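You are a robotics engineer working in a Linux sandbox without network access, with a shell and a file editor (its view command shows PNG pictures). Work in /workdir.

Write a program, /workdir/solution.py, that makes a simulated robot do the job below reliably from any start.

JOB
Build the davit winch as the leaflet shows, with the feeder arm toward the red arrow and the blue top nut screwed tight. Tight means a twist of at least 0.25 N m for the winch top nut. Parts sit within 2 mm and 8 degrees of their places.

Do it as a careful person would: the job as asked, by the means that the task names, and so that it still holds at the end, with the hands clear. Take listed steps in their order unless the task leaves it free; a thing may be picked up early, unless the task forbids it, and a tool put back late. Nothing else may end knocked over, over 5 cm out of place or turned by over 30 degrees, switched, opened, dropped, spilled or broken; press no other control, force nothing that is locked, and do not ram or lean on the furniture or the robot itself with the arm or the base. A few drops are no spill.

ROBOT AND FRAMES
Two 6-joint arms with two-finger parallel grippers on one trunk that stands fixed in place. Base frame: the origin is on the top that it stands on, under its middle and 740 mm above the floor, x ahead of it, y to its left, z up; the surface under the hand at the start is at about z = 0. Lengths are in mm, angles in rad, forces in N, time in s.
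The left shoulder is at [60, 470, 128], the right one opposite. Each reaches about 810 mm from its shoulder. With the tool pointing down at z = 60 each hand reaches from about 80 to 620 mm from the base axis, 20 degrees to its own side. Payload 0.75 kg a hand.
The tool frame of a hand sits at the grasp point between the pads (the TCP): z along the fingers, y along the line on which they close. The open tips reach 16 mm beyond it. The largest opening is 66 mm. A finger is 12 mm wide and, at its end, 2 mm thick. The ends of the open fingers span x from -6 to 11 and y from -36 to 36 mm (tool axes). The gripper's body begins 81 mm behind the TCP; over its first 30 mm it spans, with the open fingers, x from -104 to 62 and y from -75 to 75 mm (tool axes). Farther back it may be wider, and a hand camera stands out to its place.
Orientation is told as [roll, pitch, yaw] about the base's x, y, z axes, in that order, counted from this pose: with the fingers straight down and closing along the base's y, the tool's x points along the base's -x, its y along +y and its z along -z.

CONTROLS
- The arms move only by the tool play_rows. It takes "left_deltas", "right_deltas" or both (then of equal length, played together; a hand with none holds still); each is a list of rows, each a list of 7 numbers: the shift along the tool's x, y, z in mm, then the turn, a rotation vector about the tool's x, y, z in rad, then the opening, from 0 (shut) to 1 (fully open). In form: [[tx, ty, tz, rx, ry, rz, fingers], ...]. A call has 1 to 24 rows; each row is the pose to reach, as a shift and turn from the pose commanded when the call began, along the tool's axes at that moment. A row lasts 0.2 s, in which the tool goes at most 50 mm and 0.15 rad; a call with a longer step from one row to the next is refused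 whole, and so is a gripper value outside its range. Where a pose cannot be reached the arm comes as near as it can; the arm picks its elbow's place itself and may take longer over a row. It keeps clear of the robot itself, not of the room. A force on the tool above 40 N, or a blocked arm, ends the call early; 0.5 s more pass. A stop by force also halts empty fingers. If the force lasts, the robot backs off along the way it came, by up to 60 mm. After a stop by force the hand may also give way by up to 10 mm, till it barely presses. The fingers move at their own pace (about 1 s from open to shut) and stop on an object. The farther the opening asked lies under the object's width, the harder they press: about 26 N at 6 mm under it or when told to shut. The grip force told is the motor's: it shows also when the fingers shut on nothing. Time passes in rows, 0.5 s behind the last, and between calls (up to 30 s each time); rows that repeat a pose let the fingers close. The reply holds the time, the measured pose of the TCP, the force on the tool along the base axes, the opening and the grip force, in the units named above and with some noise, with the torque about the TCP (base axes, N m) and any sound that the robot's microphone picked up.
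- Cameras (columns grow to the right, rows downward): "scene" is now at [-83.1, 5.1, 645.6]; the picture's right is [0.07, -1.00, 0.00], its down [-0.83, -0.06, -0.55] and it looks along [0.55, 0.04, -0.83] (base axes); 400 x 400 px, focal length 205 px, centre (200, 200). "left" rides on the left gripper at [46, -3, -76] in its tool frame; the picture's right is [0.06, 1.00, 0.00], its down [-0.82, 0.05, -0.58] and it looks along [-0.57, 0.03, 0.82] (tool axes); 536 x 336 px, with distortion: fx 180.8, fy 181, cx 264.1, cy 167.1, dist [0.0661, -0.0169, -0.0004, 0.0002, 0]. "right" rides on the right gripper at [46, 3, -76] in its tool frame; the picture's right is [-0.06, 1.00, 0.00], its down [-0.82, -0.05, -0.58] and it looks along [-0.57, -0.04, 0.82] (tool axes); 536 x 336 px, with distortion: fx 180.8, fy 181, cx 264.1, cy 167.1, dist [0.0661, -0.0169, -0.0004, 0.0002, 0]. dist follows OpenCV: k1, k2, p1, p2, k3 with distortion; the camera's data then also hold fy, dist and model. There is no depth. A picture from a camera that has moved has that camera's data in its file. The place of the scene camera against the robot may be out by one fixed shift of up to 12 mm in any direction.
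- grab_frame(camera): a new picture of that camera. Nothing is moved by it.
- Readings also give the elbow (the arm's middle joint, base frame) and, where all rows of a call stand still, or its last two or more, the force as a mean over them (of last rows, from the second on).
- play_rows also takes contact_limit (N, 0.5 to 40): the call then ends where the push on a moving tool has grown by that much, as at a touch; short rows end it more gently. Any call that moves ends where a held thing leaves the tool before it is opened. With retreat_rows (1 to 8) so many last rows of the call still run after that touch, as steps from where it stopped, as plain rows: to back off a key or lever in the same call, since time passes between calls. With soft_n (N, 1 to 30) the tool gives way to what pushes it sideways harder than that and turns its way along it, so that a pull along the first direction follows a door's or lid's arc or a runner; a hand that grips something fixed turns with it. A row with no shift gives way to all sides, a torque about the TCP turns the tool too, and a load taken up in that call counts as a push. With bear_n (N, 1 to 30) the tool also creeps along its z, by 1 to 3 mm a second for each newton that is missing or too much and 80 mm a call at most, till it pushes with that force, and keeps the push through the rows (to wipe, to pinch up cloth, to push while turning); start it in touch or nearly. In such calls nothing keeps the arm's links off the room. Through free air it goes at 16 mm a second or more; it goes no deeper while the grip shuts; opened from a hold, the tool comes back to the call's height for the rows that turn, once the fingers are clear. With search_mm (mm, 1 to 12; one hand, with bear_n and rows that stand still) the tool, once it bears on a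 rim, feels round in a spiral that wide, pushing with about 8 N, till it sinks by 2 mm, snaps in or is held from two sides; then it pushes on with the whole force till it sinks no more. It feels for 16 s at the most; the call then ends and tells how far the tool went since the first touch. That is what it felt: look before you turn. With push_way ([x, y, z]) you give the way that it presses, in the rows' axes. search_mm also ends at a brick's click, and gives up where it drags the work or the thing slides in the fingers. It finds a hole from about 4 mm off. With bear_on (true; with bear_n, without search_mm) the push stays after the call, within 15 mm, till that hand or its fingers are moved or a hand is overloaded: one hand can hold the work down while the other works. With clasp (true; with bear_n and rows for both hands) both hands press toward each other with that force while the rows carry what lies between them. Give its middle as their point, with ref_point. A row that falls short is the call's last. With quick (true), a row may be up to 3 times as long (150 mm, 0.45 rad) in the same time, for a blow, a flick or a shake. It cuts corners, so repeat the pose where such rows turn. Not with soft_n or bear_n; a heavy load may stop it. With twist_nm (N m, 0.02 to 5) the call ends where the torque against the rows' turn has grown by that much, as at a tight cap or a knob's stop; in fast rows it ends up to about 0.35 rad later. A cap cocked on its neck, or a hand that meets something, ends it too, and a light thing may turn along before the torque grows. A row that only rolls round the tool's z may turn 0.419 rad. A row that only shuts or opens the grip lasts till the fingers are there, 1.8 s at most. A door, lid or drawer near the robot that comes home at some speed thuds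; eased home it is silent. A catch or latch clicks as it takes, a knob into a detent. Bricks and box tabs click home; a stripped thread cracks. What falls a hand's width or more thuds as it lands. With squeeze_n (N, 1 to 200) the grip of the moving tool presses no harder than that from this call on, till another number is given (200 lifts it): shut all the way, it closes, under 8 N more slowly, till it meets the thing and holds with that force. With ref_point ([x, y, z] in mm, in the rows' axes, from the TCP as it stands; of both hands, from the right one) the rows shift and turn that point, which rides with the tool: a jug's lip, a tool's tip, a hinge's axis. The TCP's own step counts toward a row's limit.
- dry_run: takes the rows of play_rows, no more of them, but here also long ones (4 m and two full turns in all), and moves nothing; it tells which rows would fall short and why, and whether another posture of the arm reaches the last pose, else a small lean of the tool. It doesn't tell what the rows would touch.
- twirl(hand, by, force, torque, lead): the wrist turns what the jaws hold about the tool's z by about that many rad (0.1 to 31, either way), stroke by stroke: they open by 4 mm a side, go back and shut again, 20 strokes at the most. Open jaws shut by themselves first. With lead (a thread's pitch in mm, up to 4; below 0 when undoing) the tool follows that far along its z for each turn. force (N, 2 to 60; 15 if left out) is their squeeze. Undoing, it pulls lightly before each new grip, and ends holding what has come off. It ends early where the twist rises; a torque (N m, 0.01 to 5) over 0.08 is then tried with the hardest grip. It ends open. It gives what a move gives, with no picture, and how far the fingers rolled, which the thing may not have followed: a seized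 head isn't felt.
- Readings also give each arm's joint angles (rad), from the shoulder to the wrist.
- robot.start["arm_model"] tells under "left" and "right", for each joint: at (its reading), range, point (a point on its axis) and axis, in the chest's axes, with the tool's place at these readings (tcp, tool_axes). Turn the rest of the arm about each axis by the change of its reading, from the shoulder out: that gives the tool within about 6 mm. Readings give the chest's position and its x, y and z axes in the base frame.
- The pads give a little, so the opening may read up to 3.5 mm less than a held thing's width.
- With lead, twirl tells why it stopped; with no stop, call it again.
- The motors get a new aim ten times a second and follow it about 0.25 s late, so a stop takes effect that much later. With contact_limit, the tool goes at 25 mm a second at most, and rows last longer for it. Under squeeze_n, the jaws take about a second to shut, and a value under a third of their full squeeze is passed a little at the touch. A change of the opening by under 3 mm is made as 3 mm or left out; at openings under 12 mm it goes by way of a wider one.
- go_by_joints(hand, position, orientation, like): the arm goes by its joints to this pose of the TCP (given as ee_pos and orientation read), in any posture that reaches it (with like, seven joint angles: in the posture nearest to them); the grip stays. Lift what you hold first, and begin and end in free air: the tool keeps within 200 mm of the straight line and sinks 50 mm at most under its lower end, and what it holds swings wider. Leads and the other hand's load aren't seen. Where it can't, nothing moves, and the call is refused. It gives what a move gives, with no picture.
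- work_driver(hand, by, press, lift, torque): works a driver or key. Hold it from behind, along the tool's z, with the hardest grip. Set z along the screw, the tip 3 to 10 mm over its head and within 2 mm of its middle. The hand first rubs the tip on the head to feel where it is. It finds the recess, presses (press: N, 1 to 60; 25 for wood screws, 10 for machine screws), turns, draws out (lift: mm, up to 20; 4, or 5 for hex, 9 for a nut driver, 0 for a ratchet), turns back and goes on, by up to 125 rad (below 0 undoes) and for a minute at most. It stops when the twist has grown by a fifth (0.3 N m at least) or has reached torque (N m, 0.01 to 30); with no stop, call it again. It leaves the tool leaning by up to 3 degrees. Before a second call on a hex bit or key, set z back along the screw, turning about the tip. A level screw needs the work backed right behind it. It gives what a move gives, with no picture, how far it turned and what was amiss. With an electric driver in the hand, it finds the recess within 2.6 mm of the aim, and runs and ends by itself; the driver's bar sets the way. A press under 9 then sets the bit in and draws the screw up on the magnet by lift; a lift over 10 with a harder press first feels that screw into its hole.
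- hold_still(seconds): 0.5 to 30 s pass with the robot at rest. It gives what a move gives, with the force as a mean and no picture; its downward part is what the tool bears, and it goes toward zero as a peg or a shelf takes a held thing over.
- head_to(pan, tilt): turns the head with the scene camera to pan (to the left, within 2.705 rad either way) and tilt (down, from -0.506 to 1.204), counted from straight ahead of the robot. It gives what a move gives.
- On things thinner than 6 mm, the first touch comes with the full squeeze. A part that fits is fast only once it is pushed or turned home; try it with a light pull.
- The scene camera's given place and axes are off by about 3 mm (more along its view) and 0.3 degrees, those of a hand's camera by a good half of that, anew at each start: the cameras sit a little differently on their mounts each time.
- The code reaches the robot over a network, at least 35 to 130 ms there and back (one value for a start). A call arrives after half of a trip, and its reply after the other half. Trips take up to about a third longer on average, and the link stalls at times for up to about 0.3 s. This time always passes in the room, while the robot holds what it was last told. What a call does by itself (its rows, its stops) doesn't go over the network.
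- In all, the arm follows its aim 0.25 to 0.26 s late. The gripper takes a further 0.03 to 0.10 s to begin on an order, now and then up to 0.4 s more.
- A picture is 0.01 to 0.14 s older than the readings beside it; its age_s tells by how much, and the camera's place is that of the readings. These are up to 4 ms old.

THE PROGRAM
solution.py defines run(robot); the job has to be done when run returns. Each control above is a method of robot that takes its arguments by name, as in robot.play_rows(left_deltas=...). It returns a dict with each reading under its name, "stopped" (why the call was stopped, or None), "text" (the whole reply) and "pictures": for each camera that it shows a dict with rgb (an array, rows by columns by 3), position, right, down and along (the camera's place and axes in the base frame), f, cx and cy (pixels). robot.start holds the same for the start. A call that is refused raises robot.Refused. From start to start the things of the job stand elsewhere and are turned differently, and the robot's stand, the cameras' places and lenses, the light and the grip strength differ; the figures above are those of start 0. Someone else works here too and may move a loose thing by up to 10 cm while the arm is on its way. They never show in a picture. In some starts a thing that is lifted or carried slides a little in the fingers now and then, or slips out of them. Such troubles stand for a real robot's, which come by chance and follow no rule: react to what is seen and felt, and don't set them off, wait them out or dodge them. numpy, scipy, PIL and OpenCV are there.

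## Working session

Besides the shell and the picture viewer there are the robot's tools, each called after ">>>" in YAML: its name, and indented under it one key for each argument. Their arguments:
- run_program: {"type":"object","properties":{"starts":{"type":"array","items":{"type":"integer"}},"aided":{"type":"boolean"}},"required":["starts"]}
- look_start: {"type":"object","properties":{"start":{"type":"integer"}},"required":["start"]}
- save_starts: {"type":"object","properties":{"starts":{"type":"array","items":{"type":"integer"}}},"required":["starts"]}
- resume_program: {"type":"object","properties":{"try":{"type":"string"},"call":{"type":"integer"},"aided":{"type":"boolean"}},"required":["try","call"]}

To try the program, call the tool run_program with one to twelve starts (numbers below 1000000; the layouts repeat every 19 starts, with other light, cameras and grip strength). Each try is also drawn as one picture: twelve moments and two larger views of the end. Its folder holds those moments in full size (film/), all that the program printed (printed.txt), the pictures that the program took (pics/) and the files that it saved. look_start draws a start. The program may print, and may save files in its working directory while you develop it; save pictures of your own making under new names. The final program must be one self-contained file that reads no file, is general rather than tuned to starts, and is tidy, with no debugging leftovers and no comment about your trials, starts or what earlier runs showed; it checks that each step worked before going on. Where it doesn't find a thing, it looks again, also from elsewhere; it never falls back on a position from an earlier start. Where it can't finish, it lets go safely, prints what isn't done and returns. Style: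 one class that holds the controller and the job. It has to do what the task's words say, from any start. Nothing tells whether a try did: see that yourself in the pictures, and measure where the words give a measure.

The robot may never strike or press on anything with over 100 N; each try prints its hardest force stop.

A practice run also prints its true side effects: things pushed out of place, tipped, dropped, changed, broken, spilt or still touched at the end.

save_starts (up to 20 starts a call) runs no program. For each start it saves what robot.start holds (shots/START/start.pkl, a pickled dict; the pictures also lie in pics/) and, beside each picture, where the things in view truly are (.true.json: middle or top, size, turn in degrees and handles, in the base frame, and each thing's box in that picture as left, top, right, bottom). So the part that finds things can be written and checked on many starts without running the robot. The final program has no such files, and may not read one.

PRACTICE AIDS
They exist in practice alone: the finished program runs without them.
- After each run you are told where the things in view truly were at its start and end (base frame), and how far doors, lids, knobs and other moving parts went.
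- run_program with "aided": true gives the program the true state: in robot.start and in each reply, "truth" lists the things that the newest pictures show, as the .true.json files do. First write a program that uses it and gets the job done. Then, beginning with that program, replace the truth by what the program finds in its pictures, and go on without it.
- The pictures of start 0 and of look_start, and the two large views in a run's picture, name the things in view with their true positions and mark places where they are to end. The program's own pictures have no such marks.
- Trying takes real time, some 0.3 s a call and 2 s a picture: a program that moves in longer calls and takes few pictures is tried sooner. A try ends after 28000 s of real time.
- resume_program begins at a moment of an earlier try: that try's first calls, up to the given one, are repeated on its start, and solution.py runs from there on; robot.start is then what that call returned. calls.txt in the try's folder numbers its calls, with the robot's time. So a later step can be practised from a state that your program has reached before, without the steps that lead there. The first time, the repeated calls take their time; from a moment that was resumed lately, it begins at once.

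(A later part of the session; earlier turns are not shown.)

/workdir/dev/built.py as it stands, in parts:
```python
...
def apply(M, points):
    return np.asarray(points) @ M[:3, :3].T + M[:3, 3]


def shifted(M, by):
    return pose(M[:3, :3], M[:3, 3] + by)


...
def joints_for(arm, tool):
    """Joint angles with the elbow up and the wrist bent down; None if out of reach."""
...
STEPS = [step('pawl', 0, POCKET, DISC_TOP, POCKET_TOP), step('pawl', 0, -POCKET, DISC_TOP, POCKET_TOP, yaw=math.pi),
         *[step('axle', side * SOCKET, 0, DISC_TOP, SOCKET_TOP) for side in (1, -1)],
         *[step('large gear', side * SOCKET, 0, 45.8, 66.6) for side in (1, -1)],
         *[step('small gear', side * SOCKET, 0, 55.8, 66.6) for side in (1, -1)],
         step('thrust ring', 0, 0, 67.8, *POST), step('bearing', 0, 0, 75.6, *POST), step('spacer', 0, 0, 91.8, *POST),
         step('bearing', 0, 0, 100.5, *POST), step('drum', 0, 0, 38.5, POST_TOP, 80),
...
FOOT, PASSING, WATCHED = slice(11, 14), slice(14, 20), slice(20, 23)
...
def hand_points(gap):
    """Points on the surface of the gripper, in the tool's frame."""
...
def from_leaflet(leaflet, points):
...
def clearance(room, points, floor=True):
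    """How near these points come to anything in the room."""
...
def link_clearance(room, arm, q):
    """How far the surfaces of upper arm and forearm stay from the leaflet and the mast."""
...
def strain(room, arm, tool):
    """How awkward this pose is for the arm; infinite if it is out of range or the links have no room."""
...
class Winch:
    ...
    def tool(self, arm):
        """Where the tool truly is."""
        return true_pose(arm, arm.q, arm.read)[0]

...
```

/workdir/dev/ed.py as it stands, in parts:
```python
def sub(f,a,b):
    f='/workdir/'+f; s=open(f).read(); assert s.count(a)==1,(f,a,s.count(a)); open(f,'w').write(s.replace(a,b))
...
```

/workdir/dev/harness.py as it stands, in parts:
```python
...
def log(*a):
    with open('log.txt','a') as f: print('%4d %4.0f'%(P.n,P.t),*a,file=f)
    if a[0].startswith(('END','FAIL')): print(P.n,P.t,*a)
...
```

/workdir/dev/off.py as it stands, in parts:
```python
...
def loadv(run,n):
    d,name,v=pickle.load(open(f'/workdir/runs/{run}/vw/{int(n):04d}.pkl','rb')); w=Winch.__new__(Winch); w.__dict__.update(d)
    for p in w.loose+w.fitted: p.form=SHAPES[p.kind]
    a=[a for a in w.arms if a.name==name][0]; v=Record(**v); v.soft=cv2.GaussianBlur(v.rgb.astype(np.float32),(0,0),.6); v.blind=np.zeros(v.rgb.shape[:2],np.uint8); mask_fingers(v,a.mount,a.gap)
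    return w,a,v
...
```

```bash
cd /workdir; cat dev/harness.py dev/build.py; cat dev/p2.py
```

```text
import sys,pickle,time,os,traceback,copy
np.set_printoptions(precision=2,suppress=True,linewidth=200)
OPT=eval('dict(%s)'%CFG)
class Proxy:
    press=told=0
    def __init__(s,r,n=0): s.r=r; s.start=r.start; s.Refused=r.Refused; s.n=n; s.t=0; s.view=None
    def __getattr__(s,k):
        def f(**kw):
            try: rep=getattr(s.r,k)(**kw)
            except s.Refused as e: log('REFUSED',k,str(e)[:300]); raise
            s.press=max(s.press,float(str(rep.get('hardest press of base, trunk or arm so far','0')).split()[0]))
            if s.press>s.told: s.told=s.press; log('PRESS',s.press)
            for a in rep:
                if 'sound' in a or 'heard' in a or 'micro' in a: log('SOUND',a,rep[a])
            s.n+=1; s.t=rep.get('t',s.t)
            o={a:b for a,b in kw.items() if 'deltas' not in a and a!='camera'}
            if k=='go_by_joints': log('   regain',kw['hand'],np.round(np.array(rep[kw['hand']+'_ee_pos'])-kw['position'],1),rep['stopped'] or '')
            elif k!='grab_frame' and (o or rep.get('stopped') or 'short' in rep['text'] or 'note' in rep['text'].lower()):
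                keys=[a for a in rep if a not in('stopped','text','pictures')]
                log('   CALL',k,{a:(np.round(b,2).tolist() if isinstance(b,list) else b) for a,b in o.items()},'| stopped:',rep.get('stopped'),'|',' '.join(l for l in rep['text'].split('\n') if not any(l.startswith(a+':') for a in keys)))
            return rep
        return f
P=None
def log(*a):
    with open('log.txt','a') as f: print('%4d %4.0f'%(P.n,P.t),*a,file=f)
    if a[0].startswith(('END','FAIL')): print(P.n,P.t,*a)
_fit=fit_outline
def fit_outline(view,outline,*a,**k):
    r=_fit(view,outline,*a,**k)
    if hasattr(view,'marks'): view.marks.append((r.pose,outline(inverse(r.pose)[:3,3]),r.support,view.blind.copy(),r.count))
    return r
_observe=observe
def observe(arm,view,outline,place,spread,*a,**k):
    r=_observe(arm,view,outline,place,spread,*a,**k); observe.last=r; observe.support=view.marks[-1][2] if getattr(view,'marks',None) else 0
    return r
def flush():
    v=P.view; P.view=None
    if v is None or not OPT.get('draw',1): return
    sc=3; im=cv2.resize(v.rgb,None,fx=sc,fy=sc,interpolation=cv2.INTER_CUBIC); im=(255*(im/255.)**.7).astype(np.uint8)
    for i,(M,e,sup,v.blind,_) in enumerate(v.marks):
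        if len(v.marks)>8 and sup<.5: continue
        Q=apply(M,e[:,:3]); uv=project(v,Q); ok=(Q[:,2]>15)&in_sight(v,uv)
        for u in uv[ok]: cv2.circle(im,tuple(np.round(((u+.5)*sc-.5)*4).astype(int).tolist()),3,[(0,255,255),(255,0,255),(255,255,0),(0,255,0)][i%4],-1,cv2.LINE_AA,2)
    os.makedirs('ov',exist_ok=True); cv2.imwrite('ov/%04d.jpg'%v.n,im[::-1,::-1,::-1],[1,88])
def deg(a): return np.round(np.degrees(a),1)
class Dev(Winch):
    def snap(s,name):
        d={k:v for k,v in s.__dict__.items() if k not in('robot',)}; d['reply']={k:v for k,v in s.reply.items() if k!='pictures'}
        os.makedirs('st',exist_ok=True); pickle.dump((P.n,d),open('st/%s.pkl'%name,'wb')); log('SNAP',name)
    def look(s,arm):
        flush(); v=super().look(arm); v.marks=[]; v.n=P.n; P.view=v
        if OPT.get('keep',1):
            os.makedirs('vw',exist_ok=True); d={k:x for k,x in s.__dict__.items() if k not in('robot','reply')}
            pickle.dump((d,arm.name,{k:x for k,x in v.__dict__.items() if k not in('soft','blind')}),open('vw/%04d.pkl'%P.n,'wb'))
        return v
    ped=''
    def sight_pedestal(s,arm,view,first=None):
        a=s.tool(arm); ok=super().sight_pedestal(arm,view,first); r=observe.last
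        s.ped='ped %s'%('%.2f/%d odd %.1f d %s'%(r.support,r.count,r.oddness,(s.tool(arm)-a)[:3,3].round(1)) if r else 'none %.2f'%observe.support)
        if not arm.held and s.floor!=MAT: log('  ',arm.name,s.ped)
        return ok
    def settle(s,arm,view,part,fit):
        a=part.place; t=s.tool(arm); super().settle(arm,view,part,fit)
        log('   part %.2f/%d odd %.1f'%(fit.support,fit.count,fit.oddness),'at',part.place[:2,3].round(1),deg(yaw_of(part.place)),'moved',(part.place-a)[:2,3].round(1),'arm',(s.tool(arm)-t)[:3,3].round(1),'|',s.ped)
    def nudge(s,arm,goal,point,*a,**k):
        r=super().nudge(arm,goal,point,*a,**k); t=s.tool(arm)
        if not s.quiet: log('   nudge z %.1f miss'%apply(goal,point)[2],(apply(t,point)-apply(goal,point)).round(1),deg(to_vector(t@inverse(goal))[3:]))
        return r
    def straight(s,arm,goal,*a,**k):
        r=super().straight(arm,goal,*a,**k); t=s.tool(arm)
        log('   straight z %.1f miss'%goal[2,3],(t-goal)[:3,3].round(1),deg(to_vector(t@inverse(goal))[3:]),'F',s.reply[arm.name+'_force']); return r
    def travel(s,arm,goal,*a,**k):
        r=super().travel(arm,goal,*a,**k); log('   travel',arm.name,goal[:3,3].round(),'miss',(s.tool(arm)-goal)[:3,3].round(1)); return r
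    def set_gap(s,arm,gap,**k):
        super().set_gap(arm,gap,**k); log('   gap',round(gap,1),'->',arm.gap,s.reply[arm.name+'_grasp_force'])
    def watch(s,arm,*a,**k):
        g=arm.grip; s.ped=''
        try: return super().watch(arm,*a,**k)
        finally:
            M=inverse(getattr(s,'goal',s.pedestal))@s.tool(arm)@arm.grip
            log('   watch',['%.2f/%d'%(m[2],m[4]) for m in P.view.marks[:2]],'dgrip',(arm.grip-g)[:3,3].round(1),deg(to_vector(arm.grip@inverse(g))[3:]),'off',M[:3,3].round(1),deg(to_vector(M)[3:]),'|',s.ped)
    def feel(s,arm,*a,**k):
        t=s.tool(arm); r=super().feel(arm,*a,**k); log('   FELT',(s.tool(arm)-t)[:3,3].round(1),'level %.1f'%s.level(arm),'F',s.reply[arm.name+'_force']); return r
    def follow(s,arm,path,pace=1.0,learn=True,**k):
        q0,c0,l0=arm.q,joints_for(arm,arm.command),arm.lags.copy(); r=super().follow(arm,path,pace,learn,**k)
        with open('lags.pkl','ab') as f: pickle.dump(dict(n=P.n,arm=arm.name,q0=q0,c0=c0,q=arm.q,c=joints_for(arm,arm.command),path=np.array(path),lags=l0,ok=r,learn=learn,held=arm.held and arm.held.kind,F=s.reply[arm.name+'_force']),f)
        return r
    def lower(s,arm,goal,level,*a,**k):
        s.quiet=1; super().lower(arm,goal,level,*a,**k); s.quiet=0; M=inverse(goal)@s.tool(arm)@arm.grip
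        log('   lower %.1f -> %.1f'%(level,s.level(arm)),M[:2,3].round(1),deg(to_vector(M)[3:]),'F',np.round(s.reply[arm.name+'_force']))
    quiet=0
    def next_leg(s,step):
        t=time.time(); l=super().next_leg(step); part=l.part; s.goal=l.goal
        k=link_clearance(s.room(),l.arm,joints_for(l.arm,shifted(grasp_pose(part.form,part.place,l.hold,l.tilt),-l.arm.errors[FOOT])))
        log('PLAN',part.kind,l.arm.name,'cost %.1f link %.0f tilt'%(l.cost,k),deg(l.tilt),'yaw',deg(wrap(yaw_of(part.place)+l.hold.yaw)),deg(wrap(yaw_of(l.goal)+l.hold.yaw)),'from',part.place[:2,3].round(),'to',l.goal[:3,3].round(),'%.1fs'%(time.time()-t)); return l
    def put(s,arm,goal,*a,**k):
        s.goal=goal; return super().put(arm,goal,*a,**k)
    def seen_at(s,arm,part,place):
        r=super().seen_at(arm,part,place); m=P.view.marks[-1]
        log('SEEN' if r else 'UNSEEN',part.kind,'%.2f/%d'%(m[2],m[4]),(inverse(place)@P.view.camera@m[0])[:3,3].round(1),s.ped); return r
    def recover(s,leg,part):
        log('SETBACK',part.kind,sys.exc_info()[1]); s.snap('r%04d'%P.n); r=super().recover(leg,part); log('RECOVERED',r); return r
    def roll(s,arm,angle,*a,**k):
        q=arm.q[5]; r=super().roll(arm,angle,*a,**k)
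        log('   roll %.2f did %.2f'%(angle,arm.q[5]-q),r,'tip',((s.tool(arm)-s.pedestal)[:3,3]-15.5*UP).round(1),'lean',deg(lean_of(s.tool(arm)@pose(POINTING_DOWN))),'twist %.2f'%s.twist(arm),'gap',arm.gap); return r
    def pull_tight(s,arm,idle):
        s.tw=[]; r=super().pull_tight(arm,idle); log('TIGHT',r,np.round(s.tw,2),'gap',arm.gap); return r
    tw=[]
    def twist(s,arm):
        t=super().twist(arm); s.tw.append(t); return t
    def tighten(s,nut):
        s.k=18; s.snap('18'); super().tighten(nut)
    def fit(s,step):
        s.k=[st is step for st in STEPS].index(True); s.snap('%02d'%s.k); super().fit(step)
    def survey(s,*a,**k):
        n=len(s.loose); r=super().survey(*a,**k)
        for p in s.loose[n:]: log('   found',p.kind,p.place[:2,3].round(1),deg(yaw_of(p.place)),'%.2f'%p.score)
        return r
    def calibrate(s,arm,*a):
        super().calibrate(arm,*a); log('CAL',arm.name,(arm.errors[:11]*1000).round(),arm.errors[11:14].round(1),'ped',s.pedestal[:2,3].round(1),deg(yaw_of(s.pedestal)),'leaflet',s.leaflet[:2,3].round())
def run(robot):
    global P
    P=Proxy(robot); t0=time.time()
    try:
        if 'resume' in OPT:
            x=pickle.load(open('/workdir/runs/'+OPT['resume'],'rb'))
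            P.n,d=x if len(x)==2 else (int(OPT['resume'][-8:-4]),dict(x[0],reply={}))
            w=Dev.__new__(Dev); w.__dict__.update(d); w.robot=P
            for p in w.loose+w.fitted: p.form=SHAPES[p.kind]
            if 'code' in OPT: globals()['w']=w; exec(open('/workdir/dev/'+OPT['code']).read(),globals()); return
            for k in range(OPT.get('first',w.k),OPT.get('upto',18)): w.fit(STEPS[k])
            if OPT.get('upto',18)==18: w.tighten(w.fitted[-1])
            w.leave()
        else: Dev(P).build()
    except Exception as e: log('TRACE',traceback.format_exc()[-1500:]); log('FAIL',repr(e))
    finally: flush(); log('END wall %.0f'%(time.time()-t0))
import sys,glob,re
src=''.join(''.join(l for l in open(f) if '#DEV' not in l) for f in sorted(glob.glob('/workdir/src/[a-z]_*.py')))
open('/workdir/dev/built.py','w').write(src)
if 'final' in sys.argv: open('/workdir/solution.py','w').write(src)
else: open('/workdir/solution.py','w').write(src+'\n\nCFG=%r\n'%(sys.argv[1] if len(sys.argv)>1 else '')+open('/workdir/dev/harness.py').read())
from off import *
from built import *
import built
from t4 import TRUE
class R: Refused=KeyError
class Stub(Winch):
    def regain(s,arm): pass
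    def play(s,arm,poses,**k): arm.command=poses[-1]; return True
    def follow(s,arm,path,pace=1.,learn=True,**k):
        room=s.room(arm.held)
        for q in path: s.minlink=min(s.minlink,link_clearance(room,arm,q))
        s.dist+=np.abs(np.diff(np.vstack([arm.q,path]),axis=0)).max(1).sum()
        arm.q=np.array(path[-1]); arm.command=arm.read=forward(arm,arm.q)[0]; return True
    def nudge(s,arm,goal,point,learn=True): return s.straight(arm,goal)
    def set_gap(s,arm,gap): arm.opening=gap; arm.gap=gap or s.width-1.5
    def look(s,arm): return None
    def sight_pedestal(s,*a): return True
    def spot_again(s,*a): return True
    def follow_part(s,*a): pass
    def watch(s,*a,**k): pass
    def seen_at(s,*a): return True
    def lower(s,arm,goal,level,free=False): super().lower(arm,goal,max(level,goal[2,3]),free)
    def travel(s,arm,goal):
        t=time.time(); super().travel(arm,goal); s.slow=max(s.slow,time.time()-t)
    def next_leg(s,step):
        l=super().next_leg(step); part=l.part; s.width=l.hold.width; k=link_clearance(s.room(),l.arm,joints_for(l.arm,shifted(grasp_pose(part.form,part.place,l.hold,l.tilt),-l.arm.errors[FOOT])))
        s.txt.append('%s%s:%s%.0f/%.1f'%('' if l.gates else 'RELAY ',part.kind[:5],l.arm.name[0],np.degrees(l.tilt),l.cost)+('(%.0f)'%k if k<20 else '')); return l
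    def recover(s,leg,part): s.failed=(leg,part); raise Setback('stub')
def mk(n,rng=None):
    r=R(); r.start=pickle.load(open(f'/workdir/shots/{n}/start.pkl','rb')); w=Stub(r)
    v=make_view(r.start['pictures']['scene']); M,m=spot_pedestal(v,(350,0),300,np.radians([45])); w.mat=spot_mat(v,M); L,_=spot_leaflet(v,w.mat)
    off=np.r_[rng.uniform(-10,10,2),0] if rng else np.zeros(3)
    w.leaflet=shifted(L,PED[:3,3]-M[:3,3]+off); w.pedestal=shifted(PED,off); w.floor=MAT
    for a in w.arms: a.errors[FOOT]=off
    for k,x,y in TRUE:
        f=SHAPES[k]; w.loose.append(Record(kind=k,form=f,holder=f.holder,place=upright(np.array([x,y,f.rests])+off,math.pi/4)))
    w.txt=[]; w.minlink=99; w.dist=0; w.slow=0
    return w
if __name__=='__main__':
  for n in map(int,sys.argv[1:]):
    t=time.time(); w=mk(n,np.random.default_rng(n))
    for a in w.arms: w.park(a)
    try:
        for st in STEPS: w.fit(st)
        a,y,k=w.plan_strokes(159); w.use(a); w.travel(a,w.over_nut(y,184)); w.txt.append('stroke %s %.1f'%(a.name,k)); w.leave()
    except Setback as e: w.txt.append('FAIL %s'%e)
    print(n,w.leaflet[:2,3].round(),'link %.0f dist %.0f slow %.1f t %.0f'%(w.minlink,w.dist,w.slow,time.time()-t),' '.join(w.txt),flush=True)
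```

```bash
cd /workdir; cat dev/lg.sh dev/sum.sh dev/s3.py dev/r1.py dev/slides.py dev/stats.py; ls runs | tail -15; df -h /workdir | tail -1
```

```text
#!/bin/bash
# lg.sh run from to
awk -v a=${2:-0} -v b=${3:-99999} '$1+0>=a && $1+0<=b || $1+0==0' /workdir/runs/$1/log.txt | sed 's/  */ /g; s/\[ /[/g; s/ \]/]/g; s/\. /  /g; s/\.\]/]/g; s/  */ /g; s/-0\([] ]\)/0\1/g; s/; the commanded pose is now the measured one//; s/CALL play_rows//; s/.push_way.: [^]]*\],*//; s/stopped: stopped in row//' | cut -c1-${W:-190}
#!/bin/bash
W=${W:-150} /workdir/dev/lg.sh $1 ${2:-0} ${3:-9999} | grep -v ' part [01]\|found\|watch\|nudge\|travel\|straight\| gap \|SNAP\| ped [0n].*odd.*\]$\|ped none 0.00$' 
from off import *
import collections,re
# replay of grip estimators; the check is the part's offset once it is in its guide
def holds(run):
    plans=[]
    for l in open(f'/workdir/runs/{run}/log.txt'):
        m=re.search(r'PLAN (.*) (left|right) cost.*to \[(.*)\]',l)
        if m: plans.append((int(l.split()[0]),m[1],np.array(m[3].split(),float)))
    ns=sorted(int(f[-8:-4]) for f in glob.glob(f'/workdir/runs/{run}/vw/*.pkl'))
    for (n0,kind,to),nxt in zip(plans,plans[1:]+[(9999,)]):
        if to[2]<10: continue
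        seq=[]
        for n in ns:
            if n0<n<=nxt[0]:
                w,a,v=loadv(run,n)
                if not a.held or a.gap<3: continue
                st=min((s for s in STEPS if s.kind==kind),key=lambda s:norm((w.pedestal@s.seat)[:3,3]-to))
                seq.append((n,w,a,v))
                if len(seq)>2 and w.level(a)<st.gates[0]-3: yield kind,st,seq; break
def V0(w,a,v,k): pass
def near(w,a,v,s,t):
    f=w.fit_grip(a,v,s,t,(4,3,2,1.5)); return f
def take(a,f): a.grip,a.illusion=f.grip,inverse(f.grip)@a.mount@f.pose
def mk(s,t,later=None):
    def V(w,a,v,k):
        if k==0:
            f=near(w,a,v,s,t); a.seen=f.support
            if f.support>.5: take(a,f)
        elif later:
            f=near(w,a,v,*later)
            if f.support>max(.5,a.seen-.1): take(a,f); a.seen=f.support
    return V
def old(w,a,v,k):
    fresh=k==0
    fit=w.fit_grip(a,v,*((0.5,0.01,(4,3,2,1.5)) if fresh else (0.05,0.001,(2,1.5))))
    slid=w.fit_grip(a,v,3.0,0.12,(8,6,4,3,2,1.5))
    if slid.support>fit.support+.2 and slid.count>fit.count+5: fit,fresh=slid,True
    if fresh and fit.support>.5: take(a,fit)
VS=dict(none=V0,old=old,f05=mk(.5,.01),f1=mk(1,.01),f2=mk(2,.015),f05l=mk(.5,.01,(.3,.004)),f1l=mk(1,.01,(.3,.004)),f1ll=mk(1,.01,(.6,.006)))
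R=collections.defaultdict(list)
for d in sorted(glob.glob('/workdir/runs/%s_start*'%sys.argv[1])):
    run=d.split('/')[-1]
    for kind,st,seq in holds(run):
        n,w,a,v=seq[-1]; v2=Record(**v.__dict__); v2.blind=v.blind.copy()
        blot(v2,apply(inverse(a.mount)@a.grip@a.illusion,part_points(a.held.form)),5); w.sight_pedestal(a,v2); T=w.tool(a); row=[]
        g0=seq[0][2].grip.copy(); saved=[(x[2].grip,x[2].illusion) for x in seq]
        for name,V in VS.items():
            g,il,seen=g0,np.eye(4),0
            for k,(n,w,a,v) in enumerate(seq[:-1]):
                a.grip,a.illusion,a.seen=g,il,seen; V(w,a,v,k); g,il,seen=a.grip,a.illusion,a.seen
            o=(T@g-w.pedestal@st.seat)[:2,3]; h=T[:2,1]/norm(T[:2,1]); row.append([o@(h[1],-h[0]),o@h])
        R[kind].append((run,n,row))
pickle.dump(dict(R),open('/tmp/s3.pkl','wb'))
print(list(VS))
for k,v in R.items():
    x=np.array([r[2] for r in v]); print('%-12s'%k,len(v),'x mean',x[...,0].mean(0).round(1),'rms',np.sqrt((x[...,0]**2).mean(0)).round(1),'y',np.sqrt((x[...,1]**2).mean(0)).round(1)[:3])
from off import *
def snap(run,k):
    n,d=pickle.load(open(f'/workdir/runs/{run}/st/{k}.pkl','rb')); w=Winch.__new__(Winch); w.__dict__.update(d)
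    for p in w.loose+w.fitted: p.form=SHAPES[p.kind]
    return w
if __name__=='__main__':
    w=snap('019_start14','r0439'); a=w.arms[1]; room=w.room(); pts=hand_points(a.gap); t=w.tool(a)
    for r in range(0,20,10):
        q=joints_for(a,shifted(t,r*UP-a.errors[FOOT])); print(r,q,clearance(room,apply(shifted(t,r*UP),pts)),link_clearance(room,a,q))
    w=snap('019_start6','r0054'); a=w.arms[1]; room=w.room(a.held); pts=hand_points(a.gap); t=w.tool(a)
    l=w.plan(a.held,STEPS[0]); g=w.carrying(a,l.goal,68)
    for e in (t,g):
      for r in range(0,100,30):
        q=joints_for(a,shifted(e,r*UP-a.errors[FOOT])); print(r,q,clearance(room,apply(shifted(e,r*UP),pts)),link_clearance(room,a,q))
    q0,q1=[joints_for(a,shifted(e,90*UP-a.errors[FOOT])) for e in (t,g)]
    for s in np.linspace(0,1,11):
        q=q0+s*(q1-q0); T=shifted(forward(a,q)[0],a.errors[FOOT]); print(T[:3,3].round(),round(clearance(room,apply(T,pts))),round(link_clearance(room,a,q)))
import sys,re,glob
import numpy as np
def vec(s): return np.array([float(x) for x in s.split()])
for f in sorted(glob.glob('/workdir/runs/%s_start*/log.txt'%sys.argv[1])):
    plan='';fresh=False
    for l in open(f):
        if 'PLAN' in l: plan=' '.join(l.split()[2:12])
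        if ' gap 0 ' in re.sub(' +',' ',l): fresh=True
        m=re.search(r'dgrip \[([^]]*)\] \[([^]]*)\]',l)
        if m:
            a,b=vec(m[1]),vec(m[2])
            if np.linalg.norm(a)>(2.0 if fresh else 0.5) or np.linalg.norm(b[:2])>(4 if fresh else 1): print(f.split('/')[-2],l.split()[0],'fresh' if fresh else '     ',a,b,re.search(r"\[('.*')\]",l)[1],plan[:60])
            fresh=False
import sys,re,glob,collections
import numpy as np
def vec(s): return np.array([float(x) for x in s.replace(',',' ').split()])
R=collections.defaultdict(list)
for f in sorted(g for r in sys.argv[1:] for g in glob.glob('/workdir/runs/%s_start*/log.txt'%r)):
    cur=None
    for l in open(f):
        l=re.sub(' +',' ',l)
        if 'PLAN' in l:
            m=re.search(r'PLAN (.*) (left|right) cost.*to \[(.*)\]',l); z=vec(m[3])
            cur=dict(run=f.split('/')[-2].split('start')[1],n=l.split()[0],felt=0,F=0,low=0,seen='',arm=m[2][0]); R[m[1]+(' relay' if z[2]<10 else '')].append(cur)
        if cur is None: continue
        if 'FELT' in l: cur['felt']+=1
        m=re.search(r'lower .* F \[(.*)\]',l)
        if m: cur['F']=max(cur['F'],np.linalg.norm(vec(m[1]))); cur['low']+=1
        m=re.search(r' SEEN .* ([\d.]+)/(\d+) \[(.*?)\]',l)
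        if m: cur['seen']='%s/%s z%+.1f'%(m[1],m[2],vec(m[3])[2])
for k,v in R.items():
    print(k,len(v),'felt',[(c['run'],c['n'],c['felt']) for c in v if c['felt']],'F>24',[(c['run'],c['n'],round(c['F'])) for c in v if c['F']>24])
    s=[c['seen'] for c in v if c['seen']]
    if s: print('    support',sorted(x.split()[0] for x in s)[:4],'z',min(float(x.split('z')[1]) for x in s),max(float(x.split('z')[1]) for x in s),'lowers',sorted(c['low'] for c in v))
014_start8
015_start4
016_start4
017_start4
018_start4
019_start0
019_start1
019_start11
019_start14
019_start2
019_start3
019_start4
019_start5
019_start6
019_start8
/dev/vda        252G  4.9G   77G   6% /
```

```bash
cd /workdir; grep -n "PLAN\|SETBACK\|UNSEEN\|RECOVERED" runs/019_start1/log.txt | head -40
```

```text
46:  27   70 PLAN pawl right cost 5.0 link 214 tilt 36.0 yaw 32.7 31.6 from [ 161. -209.] to [326. 101.  36.] 0.8s
73:  53  109 PLAN pawl right cost 9.6 link 243 tilt 10.0 yaw 57.5 57.5 from [ 203. -252.] to [  64. -177.    9.] 5.6s
94:  73  137 PLAN pawl right cost 4.6 link 53 tilt 36.0 yaw -122.5 58.6 from [  64. -177.] to [377.  50.  36.] 0.4s
127: 105  194 PLAN axle left cost 1.6 link 22 tilt 28.0 yaw -70.0 -74.9 from [291. -78.] to [377. 101.  36.] 6.0s
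162: 140  245 UNSEEN axle 0.18/4 [ 0.3  0.2 -0. ] ped 0.91/129 odd 0.6 d [-0.2 -0.  -0. ]
164: 142  248 UNSEEN axle 0.33/13 [-0.2 -0.3  0.9] ped 0.90/176 odd 1.0 d [ 0.  -0.5  0.2]
166: 144  252 UNSEEN axle 0.20/8 [ 0.   0.  -0.1] ped 0.93/181 odd 1.3 d [-0.3  0.5  0.4]
213: 192  358 PLAN axle right cost 1.2 link 215 tilt 20.0 yaw 30.0 65.1 from [ 334. -120.] to [326.  49.  36.] 2.8s
242: 219  388 PLAN large gear left cost 2.6 link 16 tilt 36.0 yaw -70.5 -138.1 from [ 249. -120.] to [377. 101.  46.] 5.4s
245: 222  404 SETBACK large gear it is not where it was
251: 227  410 RECOVERED False
252: 227  410 PLAN large gear left cost 1.5 link 24 tilt 28.0 yaw -92.3 -115.6 from [223. -88.] to [377. 101.  46.] 6.0s
283: 256  446 PLAN large gear right cost 0.7 link 301 tilt 28.0 yaw 154.2 64.4 from [ 292. -163.] to [326.  49.  46.] 1.1s
317: 288  490 PLAN small gear right cost 9.3 link 178 tilt 10.0 yaw 65.6 98.3 from [ 203. -166.] to [223. -87.   9.] 4.0s
338: 308  516 PLAN small gear left cost 4.3 link 21 tilt 28.0 yaw -98.1 -98.3 from [223. -87.] to [377. 101.  56.] 3.3s
368: 336  553 PLAN small gear right cost 3.8 link 180 tilt 20.0 yaw -0.7 65.4 from [ 246. -209.] to [326.  49.  56.] 0.9s
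398: 364  588 PLAN thrust ring left cost 0.9 link 32 tilt 20.0 yaw -20.0 -84.9 from [227. -28.] to [351.  75.  68.] 3.5s
437: 400  635 PLAN bearing left cost 1.9 link 27 tilt 20.0 yaw -80.0 -54.9 from [171. -84.] to [351.  75.  76.] 5.5s
477: 437  677 PLAN spacer right cost 4.1 link 146 tilt 28.0 yaw -170.0 65.1 from [ 118. -138.] to [351.  75.  92.] 2.7s
518: 476  726 PLAN bearing right cost 3.2 link 100 tilt 28.0 yaw 110.0 65.1 from [117. -31.] to [351.  75. 100.] 2.6s
553: 509  763 PLAN drum left cost 0.0 link 83 tilt 10.0 yaw -30.0 -54.9 from [447. 241.] to [351.  75.  38.] 1.9s
596: 548  808 PLAN black jaw left cost 1.5 link 17 tilt 28.0 yaw -30.0 -54.9 from [539. 108.] to [351.  75. 118.] 1.5s
633: 583  844 PLAN grey jaw left cost 5.2 link 11 tilt 36.0 yaw -30.0 -64.9 from [614. 182.] to [351.  75. 131.] 1.4s
670: 618  881 PLAN feeder arm left cost 4.1 link 33 tilt 20.0 yaw 16.0 -104.9 from [575. 292.] to [351.  75. 144.] 0.2s
705: 652  923 PLAN spindle left cost 3.3 link 69 tilt 10.0 yaw -70.0 -54.9 from [176.  31.] to [351.  75.  76.] 2.8s
739: 682  958 PLAN top nut left cost 17.1 link -1 tilt 44.0 yaw -19.1 -109.1 from [673. 243.] to [188. -88.   9.] 4.3s
763: 704  982 SETBACK top nut the fingers do not get to it
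769: 709  989 RECOVERED False
770: 709  989 PLAN top nut left cost 16.8 link -0 tilt 44.0 yaw -19.7 -109.7 from [672. 242.] to [188. -88.   9.] 4.1s
790: 730 1020 PLAN top nut left cost 0.2 link 22 tilt 20.0 yaw -79.7 -49.0 from [188. -88.] to [351.  75. 159.] 0.8s
```

```bash
cd /workdir; dev/lg.sh 019_start1 105 146; echo; dev/lg.sh 019_start1 192 219
```

```text
 105 194 SEEN pawl 0.65/34 [0.2 -0.1 -0.1] ped 0.79/89 odd 0.3 d [0 0 -0.1]
 105 194 SNAP 02
 105 194 PLAN axle left cost 1.6 link 22 tilt 28.0 yaw -70.0 -74.9 from [291 -78] to [377 101 36] 6.0s
 106 205 travel right [390 -480 300] miss [0.1 -2.2 0.2]
 107 210 travel left [291 -75 97] miss [-0.9 -0.4 0.8]
 108 210 part 0.76/62 odd 0.7 at [290.5 -76.1] 0.0 moved [-1 1.4] arm [0.1 0.1 0.1] | ped none 1.00
 109 212 straight z 65.2 miss [0.3 0.6 -2.8] [0.2 0 -0.1] F [-2.2, 5.7, 1.7]
 109 212 nudge z 53.6 miss [0.3 0.7 -2.8] [0.2 0 -0.1]
 110 212 part 0.90/74 odd 0.6 at [290.7 -76.1] 0.0 moved [0.2 0] arm [-0.1 0 0] | ped none 1.00
 111 213 nudge z 33.0 miss [0.4 0.5 -0.6] [0.1 -0.1 0]
 112 213 part 0.82/67 odd 0.6 at [290.6 -76] 0.0 moved [-0.1 0.1] arm [-0.1 0.2 -0.5] | ped none 1.00
 113 215 nudge z 29.0 miss [0.5 1 -1.4] [0.3 0.2 0.4]
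 114 215 part 0.82/65 odd 0.8 at [290.6 -75.9] 0.0 moved [0.1 0.1] arm [0 -0.1 0.2] | ped none 0.82
 115 217 gap 0 -> 6.7 20.8
 116 218 straight z 62.2 miss [-0.8 0 -1.5] [0.2 0.3 -0.1] F [1.5, -1.8, -6.8]
 117 218 watch ['0.45/10', '0.55/12'] dgrip [0 0 0] [0 0 0] off [-72.2 -182.9 -5.5] [0.2 0.6 5.2] | ped none 1.00
 118 222 travel left [376 104 100] miss [1 1.9 -1]
 119 222 watch ['0.36/8', '0.80/16'] dgrip [-3.2 0.2 2.8] [-0.2 -11.3 0] off [2.2 -2.8 31.2] [-10.6 -4.1 0.1] | ped 0.87/145 odd 2.3 d [0.4 -1.4 -0.7]
 120 225 lower 55.2 -> 57.9 [5.7 7.4] [1.5 -1.7 1.8] F [-6 8 -1]
 121 225 watch ['0.65/13', '0.79/15'] dgrip [0 0 0] [0 0 0] off [5.2 7.8 21.4] [1.4 -1.7 1.8] | ped 0.94/143 odd 0.9 d [0.1 -0.1 -0.5]
 122 227 lower 50.7 -> 52.6 [5.7 4.9] [0.3 -0.5 0.6] F [-6 10 3]
 123 227 watch ['0.65/13', '0.84/16'] dgrip [0 0 0] [0 0 0] off [4.9 5.1 16.4] [0.3 -0.5 0.5] | ped 0.92/133 odd 0.5 d [-0.1 0.1 -0.2]
 124 228 lower 47.2 -> 49.7 [4.9 3] [-0.6 0.2 -0.8] F [-7 12 3]
 125 228 watch ['0.75/15', '0.79/15'] dgrip [0 0 0] [0 0 0] off [4.5 3 13.3] [-0.7 0.2 -0.8] | ped 0.91/126 odd 0.4 d [-0.1 0 -0.1]
 126 230 lower 40.2 -> 42.9 [3.5 2.6] [-0.7 1.3 -1] F [-7 12 2]
 127 230 watch ['0.67/8', '0.83/10'] dgrip [0 0 0] [0 0 0] off [2.8 2.7 6.9] [-0.8 1.4 -1.1] | ped 0.95/109 odd 1.0 d [-0.1 -0.2 -0.2]
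 128 232 lower 34.0 -> 42.4 [4.5 -0.2] [-2.4 0.5 -1] F [2 7 18]
 129 233 lower 31.0 -> 42.4 [4 -0.5] [-2.6 0.6 -1.3] F [4 2 18]
 130 233 watch ['0.38/5', '0.50/7'] dgrip [0 0 0] [0 0 0] off [3.5 -0.3 6.1] [-2.7 0.6 -1.3] | ped 0.94/118 odd 0.7 d [0.2 0.1 -0.1]
 131 236 lower 32.0 -> 40.4 [9.9 1.2] [-1.5 -1.3 1.4] F [-4 8 24]
 132 236 watch ['0.59/10', '0.73/11'] dgrip [0 0 0] [0 0 0] off [9.2 2.1 4.3] [-1.5 -1.3 4.9] | ped 0.87/107 odd 0.7 d [-0.1 -0.1 -0.3]
 133 238 lower 32.0 -> 40.4 [8.6 2.2] [-1.7 -2.2 0.7] F [4 1 11]
 134 238 watch ['0.56/9', '0.65/11'] dgrip [0 0 0] [0 0 0] off [8.3 2 4.3] [-1.9 -2.2 -2.7] | ped 0.95/110 odd 0.6 d [0.2 0 0]
 135 241 lower 32.0 -> 31.4 [3.2 8.8] [1.3 0.1 -0.2] F [1 2 10]
 136 241 watch ['0.30/3', '0.33/3'] dgrip [0 0 0] [0 0 0] off [1.1 9.5 -4.8] [1.2 0.2 8.4] | ped 0.97/83 odd 0.7 d [0 0.3 -0.2]
 138 243 gap 14.5 -> 14.6 0.1
 139 245 straight z 88.4 miss [0.1 -0.2 -1.8] [0 0 -0.2] F [2.4, -1.2, -6.1]
 140 245 UNSEEN axle 0.18/4 [0.3 0.2 0] ped 0.91/129 odd 0.6 d [-0.2 0 0]
 141 248 travel left [383 104 183] miss [-0.3 -1.2 -0.3]
 142 248 UNSEEN axle 0.33/13 [-0.2 -0.3 0.9] ped 0.90/176 odd 1.0 d [0 -0.5 0.2]
 143 252 travel left [351 138 175] miss [0.2 0.2 -0.9]
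 144 252 UNSEEN axle 0.20/8 [0 0 -0.1] ped 0.93/181 odd 1.3 d [-0.3 0.5 0.4]

 192 358 right ped none 0.00
 192 358 SNAP 03
 192 358 PLAN axle right cost 1.2 link 215 tilt 20.0 yaw 30.0 65.1 from [334 -120] to [326 49 36] 2.8s
 193 364 travel right [333 -121 97] miss [-2.5 0.9 -0.1]
 194 364 part 0.80/66 odd 0.3 at [333.8 -120] 0.0 moved [-0.4 0.1] arm [0 0 0] | ped 0.87/46 odd 1.0 d [0.6 -0.3 0]
 195 366 straight z 65.0 miss [0.8 -1.6 -0.5] [-0.1 -0.2 -0.3] F [1.0, 0.4, 4.3]
 195 366 nudge z 53.2 miss [0.9 -1.6 -0.5] [-0.1 -0.2 -0.3]
 196 366 part 0.94/75 odd 0.5 at [333.8 -120] 0.0 moved [0 0] arm [0 0.1 0.1] | ped none 1.00
 197 368 nudge z 32.6 miss [-3.1 0.3 -0.9] [0.3 0.5 0.3]
 198 368 part 0.94/74 odd 1.0 at [333.7 -120] 0.0 moved [-0.1 0] arm [0.1 -0.2 0.1] | ped none 0.00
 199 369 nudge z 28.6 miss [-0.1 -0.1 1.1] [0.5 0 -0.2]
 200 369 part 0.90/70 odd 0.6 at [333.6 -120] 0.0 moved [0 0] arm [0.1 -0.1 0.1] | ped none 0.00
 201 371 gap 0 -> 7.0 20.9
 202 372 straight z 64.8 miss [0.5 -0.3 -1] [0 0.3 -0.4] F [0.2, 1.1, -6.4]
 203 372 watch ['0.96/22', '1.00/23'] dgrip [-0.8 0 0] [0 -0.5 0] off [-90.4 -143.1 -4.4] [0 -0.4 -35.8] | ped none 0.95
 204 376 travel right [325 48 102] miss [-2.1 1.8 -1.9]
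 205 376 watch ['0.91/21', '0.96/22'] dgrip [0 0 0] [0 0 0] off [0.1 2.8 31.6] [0.1 0 0.4] | ped 0.91/135 odd 1.0 d [0 0.3 -0.3]
 206 378 lower 55.2 -> 55.5 [-0.7 -0.5] [-0.3 -0.3 0.1] F [2 4 3]
 207 378 watch ['0.83/19', '0.87/20'] dgrip [0 0 0] [0 0 0] off [0.1 -0.9 19.3] [-0.3 -0.3 0.2] | ped 0.95/112 odd 0.6 d [0.1 0 0.2]
 208 379 lower 50.7 -> 50.2 [-1.5 -0.8] [-0.3 0.2 -0.5] F [0 -1 2]
 209 379 watch ['0.96/22', '0.82/18'] dgrip [0 0 0] [0 0 0] off [-0.6 -0.8 13.9] [-0.2 0.1 -0.5] | ped 0.94/101 odd 0.7 d [0.1 -0.1 0]
 210 381 lower 47.2 -> 46.1 [-1 -0.1] [-0.3 0.1 -0.1] F [2 2 4]
 211 381 watch ['0.83/19', '0.77/17'] dgrip [0 0 0] [0 0 0] off [-0.5 -0.5 9.7] [-0.2 0.1 -0.1] | ped 0.91/95 odd 0.8 d [-0.1 0.1 0]
 212 382 lower 40.2 -> 42.2 [-0.3 0.8] [-0.3 0.2 -0.1] F [-2 -5 2]
 213 382 watch ['0.60/9', '0.64/9'] dgrip [0 0 0] [0 0 0] off [0.5 0.2 5.7] [-0.2 0.2 -0.1] | ped 0.92/92 odd 0.3 d [0 0 0]
 214 384 lower 34.0 -> 36.6 [0.3 1] [-0.1 -0.4 0.1] F [3 6 11]
 215 384 watch ['0.56/5', '0.64/7'] dgrip [0 0 0] [0 0 0] off [1 0.7 0.4] [0.1 -0.4 0.1] | ped 0.88/82 odd 1.2 d [0.1 0 -0.3]
 217 386 gap 14.5 -> 14.9 0.0
 218 388 straight z 93.4 miss [0.1 -0.7 0.1] [-0.1 -0.1 -0.3] F [1.3, 3.2, -5.8]
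 219 388 SEEN axle 0.85/34 [0.3 0.1 0.6] ped 0.90/112 odd 0.5 d [0 0 -0.2]
 219 388 SNAP 04
 219 388 PLAN large gear left cost 2.6 link 16 tilt 36.0 yaw -70.5 -138.1 from [249 -120] to [377 101 46] 5.4s
```

```bash
cd /workdir; cat dev/off.py dev/ed.py; cp -r src src_019; cd dev; cat > /tmp/q.py <<'E'
from off import *
import re
w,a,v=loadv('019_start1',123)
room=w.room(a.held); T=w.tool(a)
print(link_clearance(room,a,joints_for(a,shifted(T,-a.errors[FOOT]))),strain(room,a,T),clearance(room,apply(T,hand_points(a.gap)),floor=False), from_leaflet(w.leaflet,apply(T,hand_points(a.gap))).min())
g=w.pedestal@STEPS[2].seat
print(np.degrees(a.q))
# wiggles and offsets
import collections
for f in sorted(glob.glob('/workdir/runs/019_start*/log.txt')):
    for l in open(f):
        l=re.sub(' +',' ',l)
        if 'PLAN' in l: kind=re.search(r'PLAN (.*) (left|right)',l)[1]; seat=float(re.search(r'to \[(.*)\]',l)[1].split()[2])
        m=re.search(r'lower ([\d.-]+) -> ([\d.-]+) \[(.*?)\]',l)
        if m and abs(float(m[1])-(seat-4))<.55: print(f.split('/')[-2],kind,l.strip())
E
cp /tmp/q.py q.py; python3 q.py
```

```text
import sys,glob,pickle,time; sys.path[:0]=['/workdir/dev','/workdir/src']
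from built import *
import vis0
np.set_printoptions(precision=2,suppress=True,linewidth=200)
IDX=[0,1,3,4,5,6]
def toolpose(rep,h): return pose(Rotation.from_euler('xyz',rep[h+'_orientation']).as_matrix()@POINTING_DOWN,rep[h+'_ee_pos'])
def mkarm(S,h):
    a=arm_dimensions(S['arm_model'][h],np.array([0,0,128.])); a.name=h
    a.given=inverse(toolpose(S,h))@camera_pose(S['pictures'][h])
    r=fit_outline(make_view(S['pictures'][h]),lambda eye:finger_outline(66),inverse(a.given),spread_of([1.3,1.3,2],.002),(12,7,4,2,2),frame=np.eye(4))
    a.mount=inverse(r.pose); a.errors=np.zeros(23); a.doubt=np.diag(ERROR_SPREAD**2); a.q=None
    return a
def mkview(a,p):
    v=make_view(p); v.read=v.camera@inverse(a.given); v.joints=joints_for(a,v.read)
    if v.joints is None: v.joints=np.array(p['rep'][a.name+'_joint angles'])[IDX]*([-1,1,1,-1,1,-1] if a.name=='left' else 1)
    mask_fingers(v,a.mount,p['rep'][a.name+'_finger_gap']); aim(a,v); return v
def aim(a,v): v.camera=true_pose(a,v.joints,v.read)[0]@a.mount
PED=upright([357.3,74.3,0],math.pi/4)
def overlay(v,items,sc=2):
    im=None
    for M,out in items:
        e=out(inverse(M)[:3,3]); P=apply(M,e[:,:3]); uv=project(v,P); ok=(P[:,2]>15)&in_sight(v,uv)
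        im=vis0.draw({'rgb':v.rgb},uv[ok],sc,img=im)
    return im
def loadv(run,n):
    d,name,v=pickle.load(open(f'/workdir/runs/{run}/vw/{int(n):04d}.pkl','rb')); w=Winch.__new__(Winch); w.__dict__.update(d)
    for p in w.loose+w.fitted: p.form=SHAPES[p.kind]
    a=[a for a in w.arms if a.name==name][0]; v=Record(**v); v.soft=cv2.GaussianBlur(v.rgb.astype(np.float32),(0,0),.6); v.blind=np.zeros(v.rgb.shape[:2],np.uint8); mask_fingers(v,a.mount,a.gap)
    return w,a,v
def zoom(v,items,c=(264,122),h=40,S=400,blind=True):
    sc=S/(2*h); im=cv2.warpAffine(v.rgb,np.array([[sc,0,(h-c[0])*sc],[0,sc,(h-c[1])*sc]]),(S,S),flags=cv2.INTER_CUBIC); im=(255*(im/255.)**.65).astype(np.uint8)
    for i,(M,out) in enumerate(items):
        e=out(inverse(M)[:3,3]); Q=apply(M,e[:,:3]); uv=project(v,Q); ok=(Q[:,2]>15)&(in_sight(v,uv) if blind else True)
        for u in uv[ok]: cv2.circle(im,tuple(np.round((u-c+h)*sc*4).astype(int).tolist()),5,[(0,255,255),(255,0,255),(255,255,0)][i%3],-1,cv2.LINE_AA,2)
    return np.ascontiguousarray(im[::-1,::-1])
def sheet(ims,cols=4,f='/tmp/m1.png'):
    ims=ims+[0*ims[0]]*(-len(ims)%cols); vis0.save(f,np.vstack([np.hstack(ims[i:i+cols]) for i in range(0,len(ims),cols)]))
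def sub(f,a,b):
    f='/workdir/'+f; s=open(f).read(); assert s.count(a)==1,(f,a,s.count(a)); open(f,'w').write(s.replace(a,b))
def between(f,a,b,new):
    f='/workdir/'+f; s=open(f).read(); i=s.index(a); j=s.index(b,i) if b else len(s); open(f,'w').write(s[:i]+new+s[j:])
84.17377051682408 0.03199546914004403 -0.6027503858760515 152.40521130758472
[-45.47  20.52  91.24  -7.59  54.06  35.48]
019_start0 drum 466 706 lower 33.5 -> 37.8 [-0. -0.3] [-0.1 -0.2 -0.1] F [-4. 7. 0.]
019_start1 axle 131 236 lower 32.0 -> 40.4 [9.9 1.2] [-1.5 -1.3 1.4] F [-4. 8. 24.]
019_start1 axle 133 238 lower 32.0 -> 40.4 [8.6 2.2] [-1.7 -2.2 0.7] F [ 4. 1. 11.]
019_start1 axle 135 241 lower 32.0 -> 31.4 [3.2 8.8] [ 1.3 0.1 -0.2] F [ 1. 2. 10.]
019_start1 drum 543 804 lower 33.5 -> 39.7 [1.1 0.2] [ 0.2 -0.1 -0.1] F [-7. 10. 2.]
019_start11 drum 475 649 lower 33.5 -> 38.9 [-0.2 0.9] [-0. -0.3 -0. ] F [-4. 6. 2.]
019_start14 bearing 432 634 lower 96.5 -> 103.4 [ 0.1 -0.8] [ 1.1 0. -0.5] F [ -7. -12. 1.]
019_start14 bearing 434 637 lower 96.5 -> 103.6 [-0.2 -1.1] [ 1.3 0.3 -0.4] F [ -7. -13. 1.]
019_start2 drum 491 745 lower 33.5 -> 38.8 [ 1.4 -1.2] [-0.4 -0.6 0. ] F [ 0. -1. 4.]
019_start3 top nut 694 923 lower 5.0 -> 12.1 [-0.4 -2.5] [-1.1 -0.4 -0.6] F [0. 7. 4.]
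019_start3 top nut 696 925 lower 5.0 -> 11.3 [ 2.1 -4.5] [0.6 0.4 1.3] F [-3. 10. 9.]
019_start3 top nut 698 928 lower 5.0 -> 13.1 [ 3. -2.6] [-2.5 -2. -1. ] F [1. 4. 6.]
019_start3 top nut 700 931 lower 5.0 -> 13.3 [-1.6 0.4] [-1.8 -2.4 0.3] F [ 2. -12. -7.]
019_start3 top nut 702 934 lower 5.0 -> 11.8 [1.3 1.3] [-0.8 -0.1 0.2] F [0. 5. 4.]
019_start4 drum 449 672 lower 33.5 -> 38.7 [ 2.7 -0.5] [-0.2 -0.6 0.1] F [ 2. -2. 11.]
019_start5 bearing 441 670 lower 96.5 -> 103.6 [ 0.4 -1.6] [0.8 1.2 0.4] F [ -9. -16. 2.]
019_start5 bearing 443 673 lower 96.5 -> 103.3 [ 0.6 -1.5] [0.6 0.3 0.4] F [-4. -8. 6.]
019_start5 bearing 445 675 lower 96.5 -> 103.5 [-0. -1.3] [1.2 1. 0.3] F [-10. -18. 4.]
019_start8 bearing 431 626 lower 95.5 -> 100.8 [-0.4 1.1] [ 2.4 0.4 -0. ] F [10. 19. 3.]
019_start8 drum 470 674 lower 33.5 -> 38.7 [ 1.1 -0.6] [-0.1 -0.6 0. ] F [ 0. -1. 3.]
```

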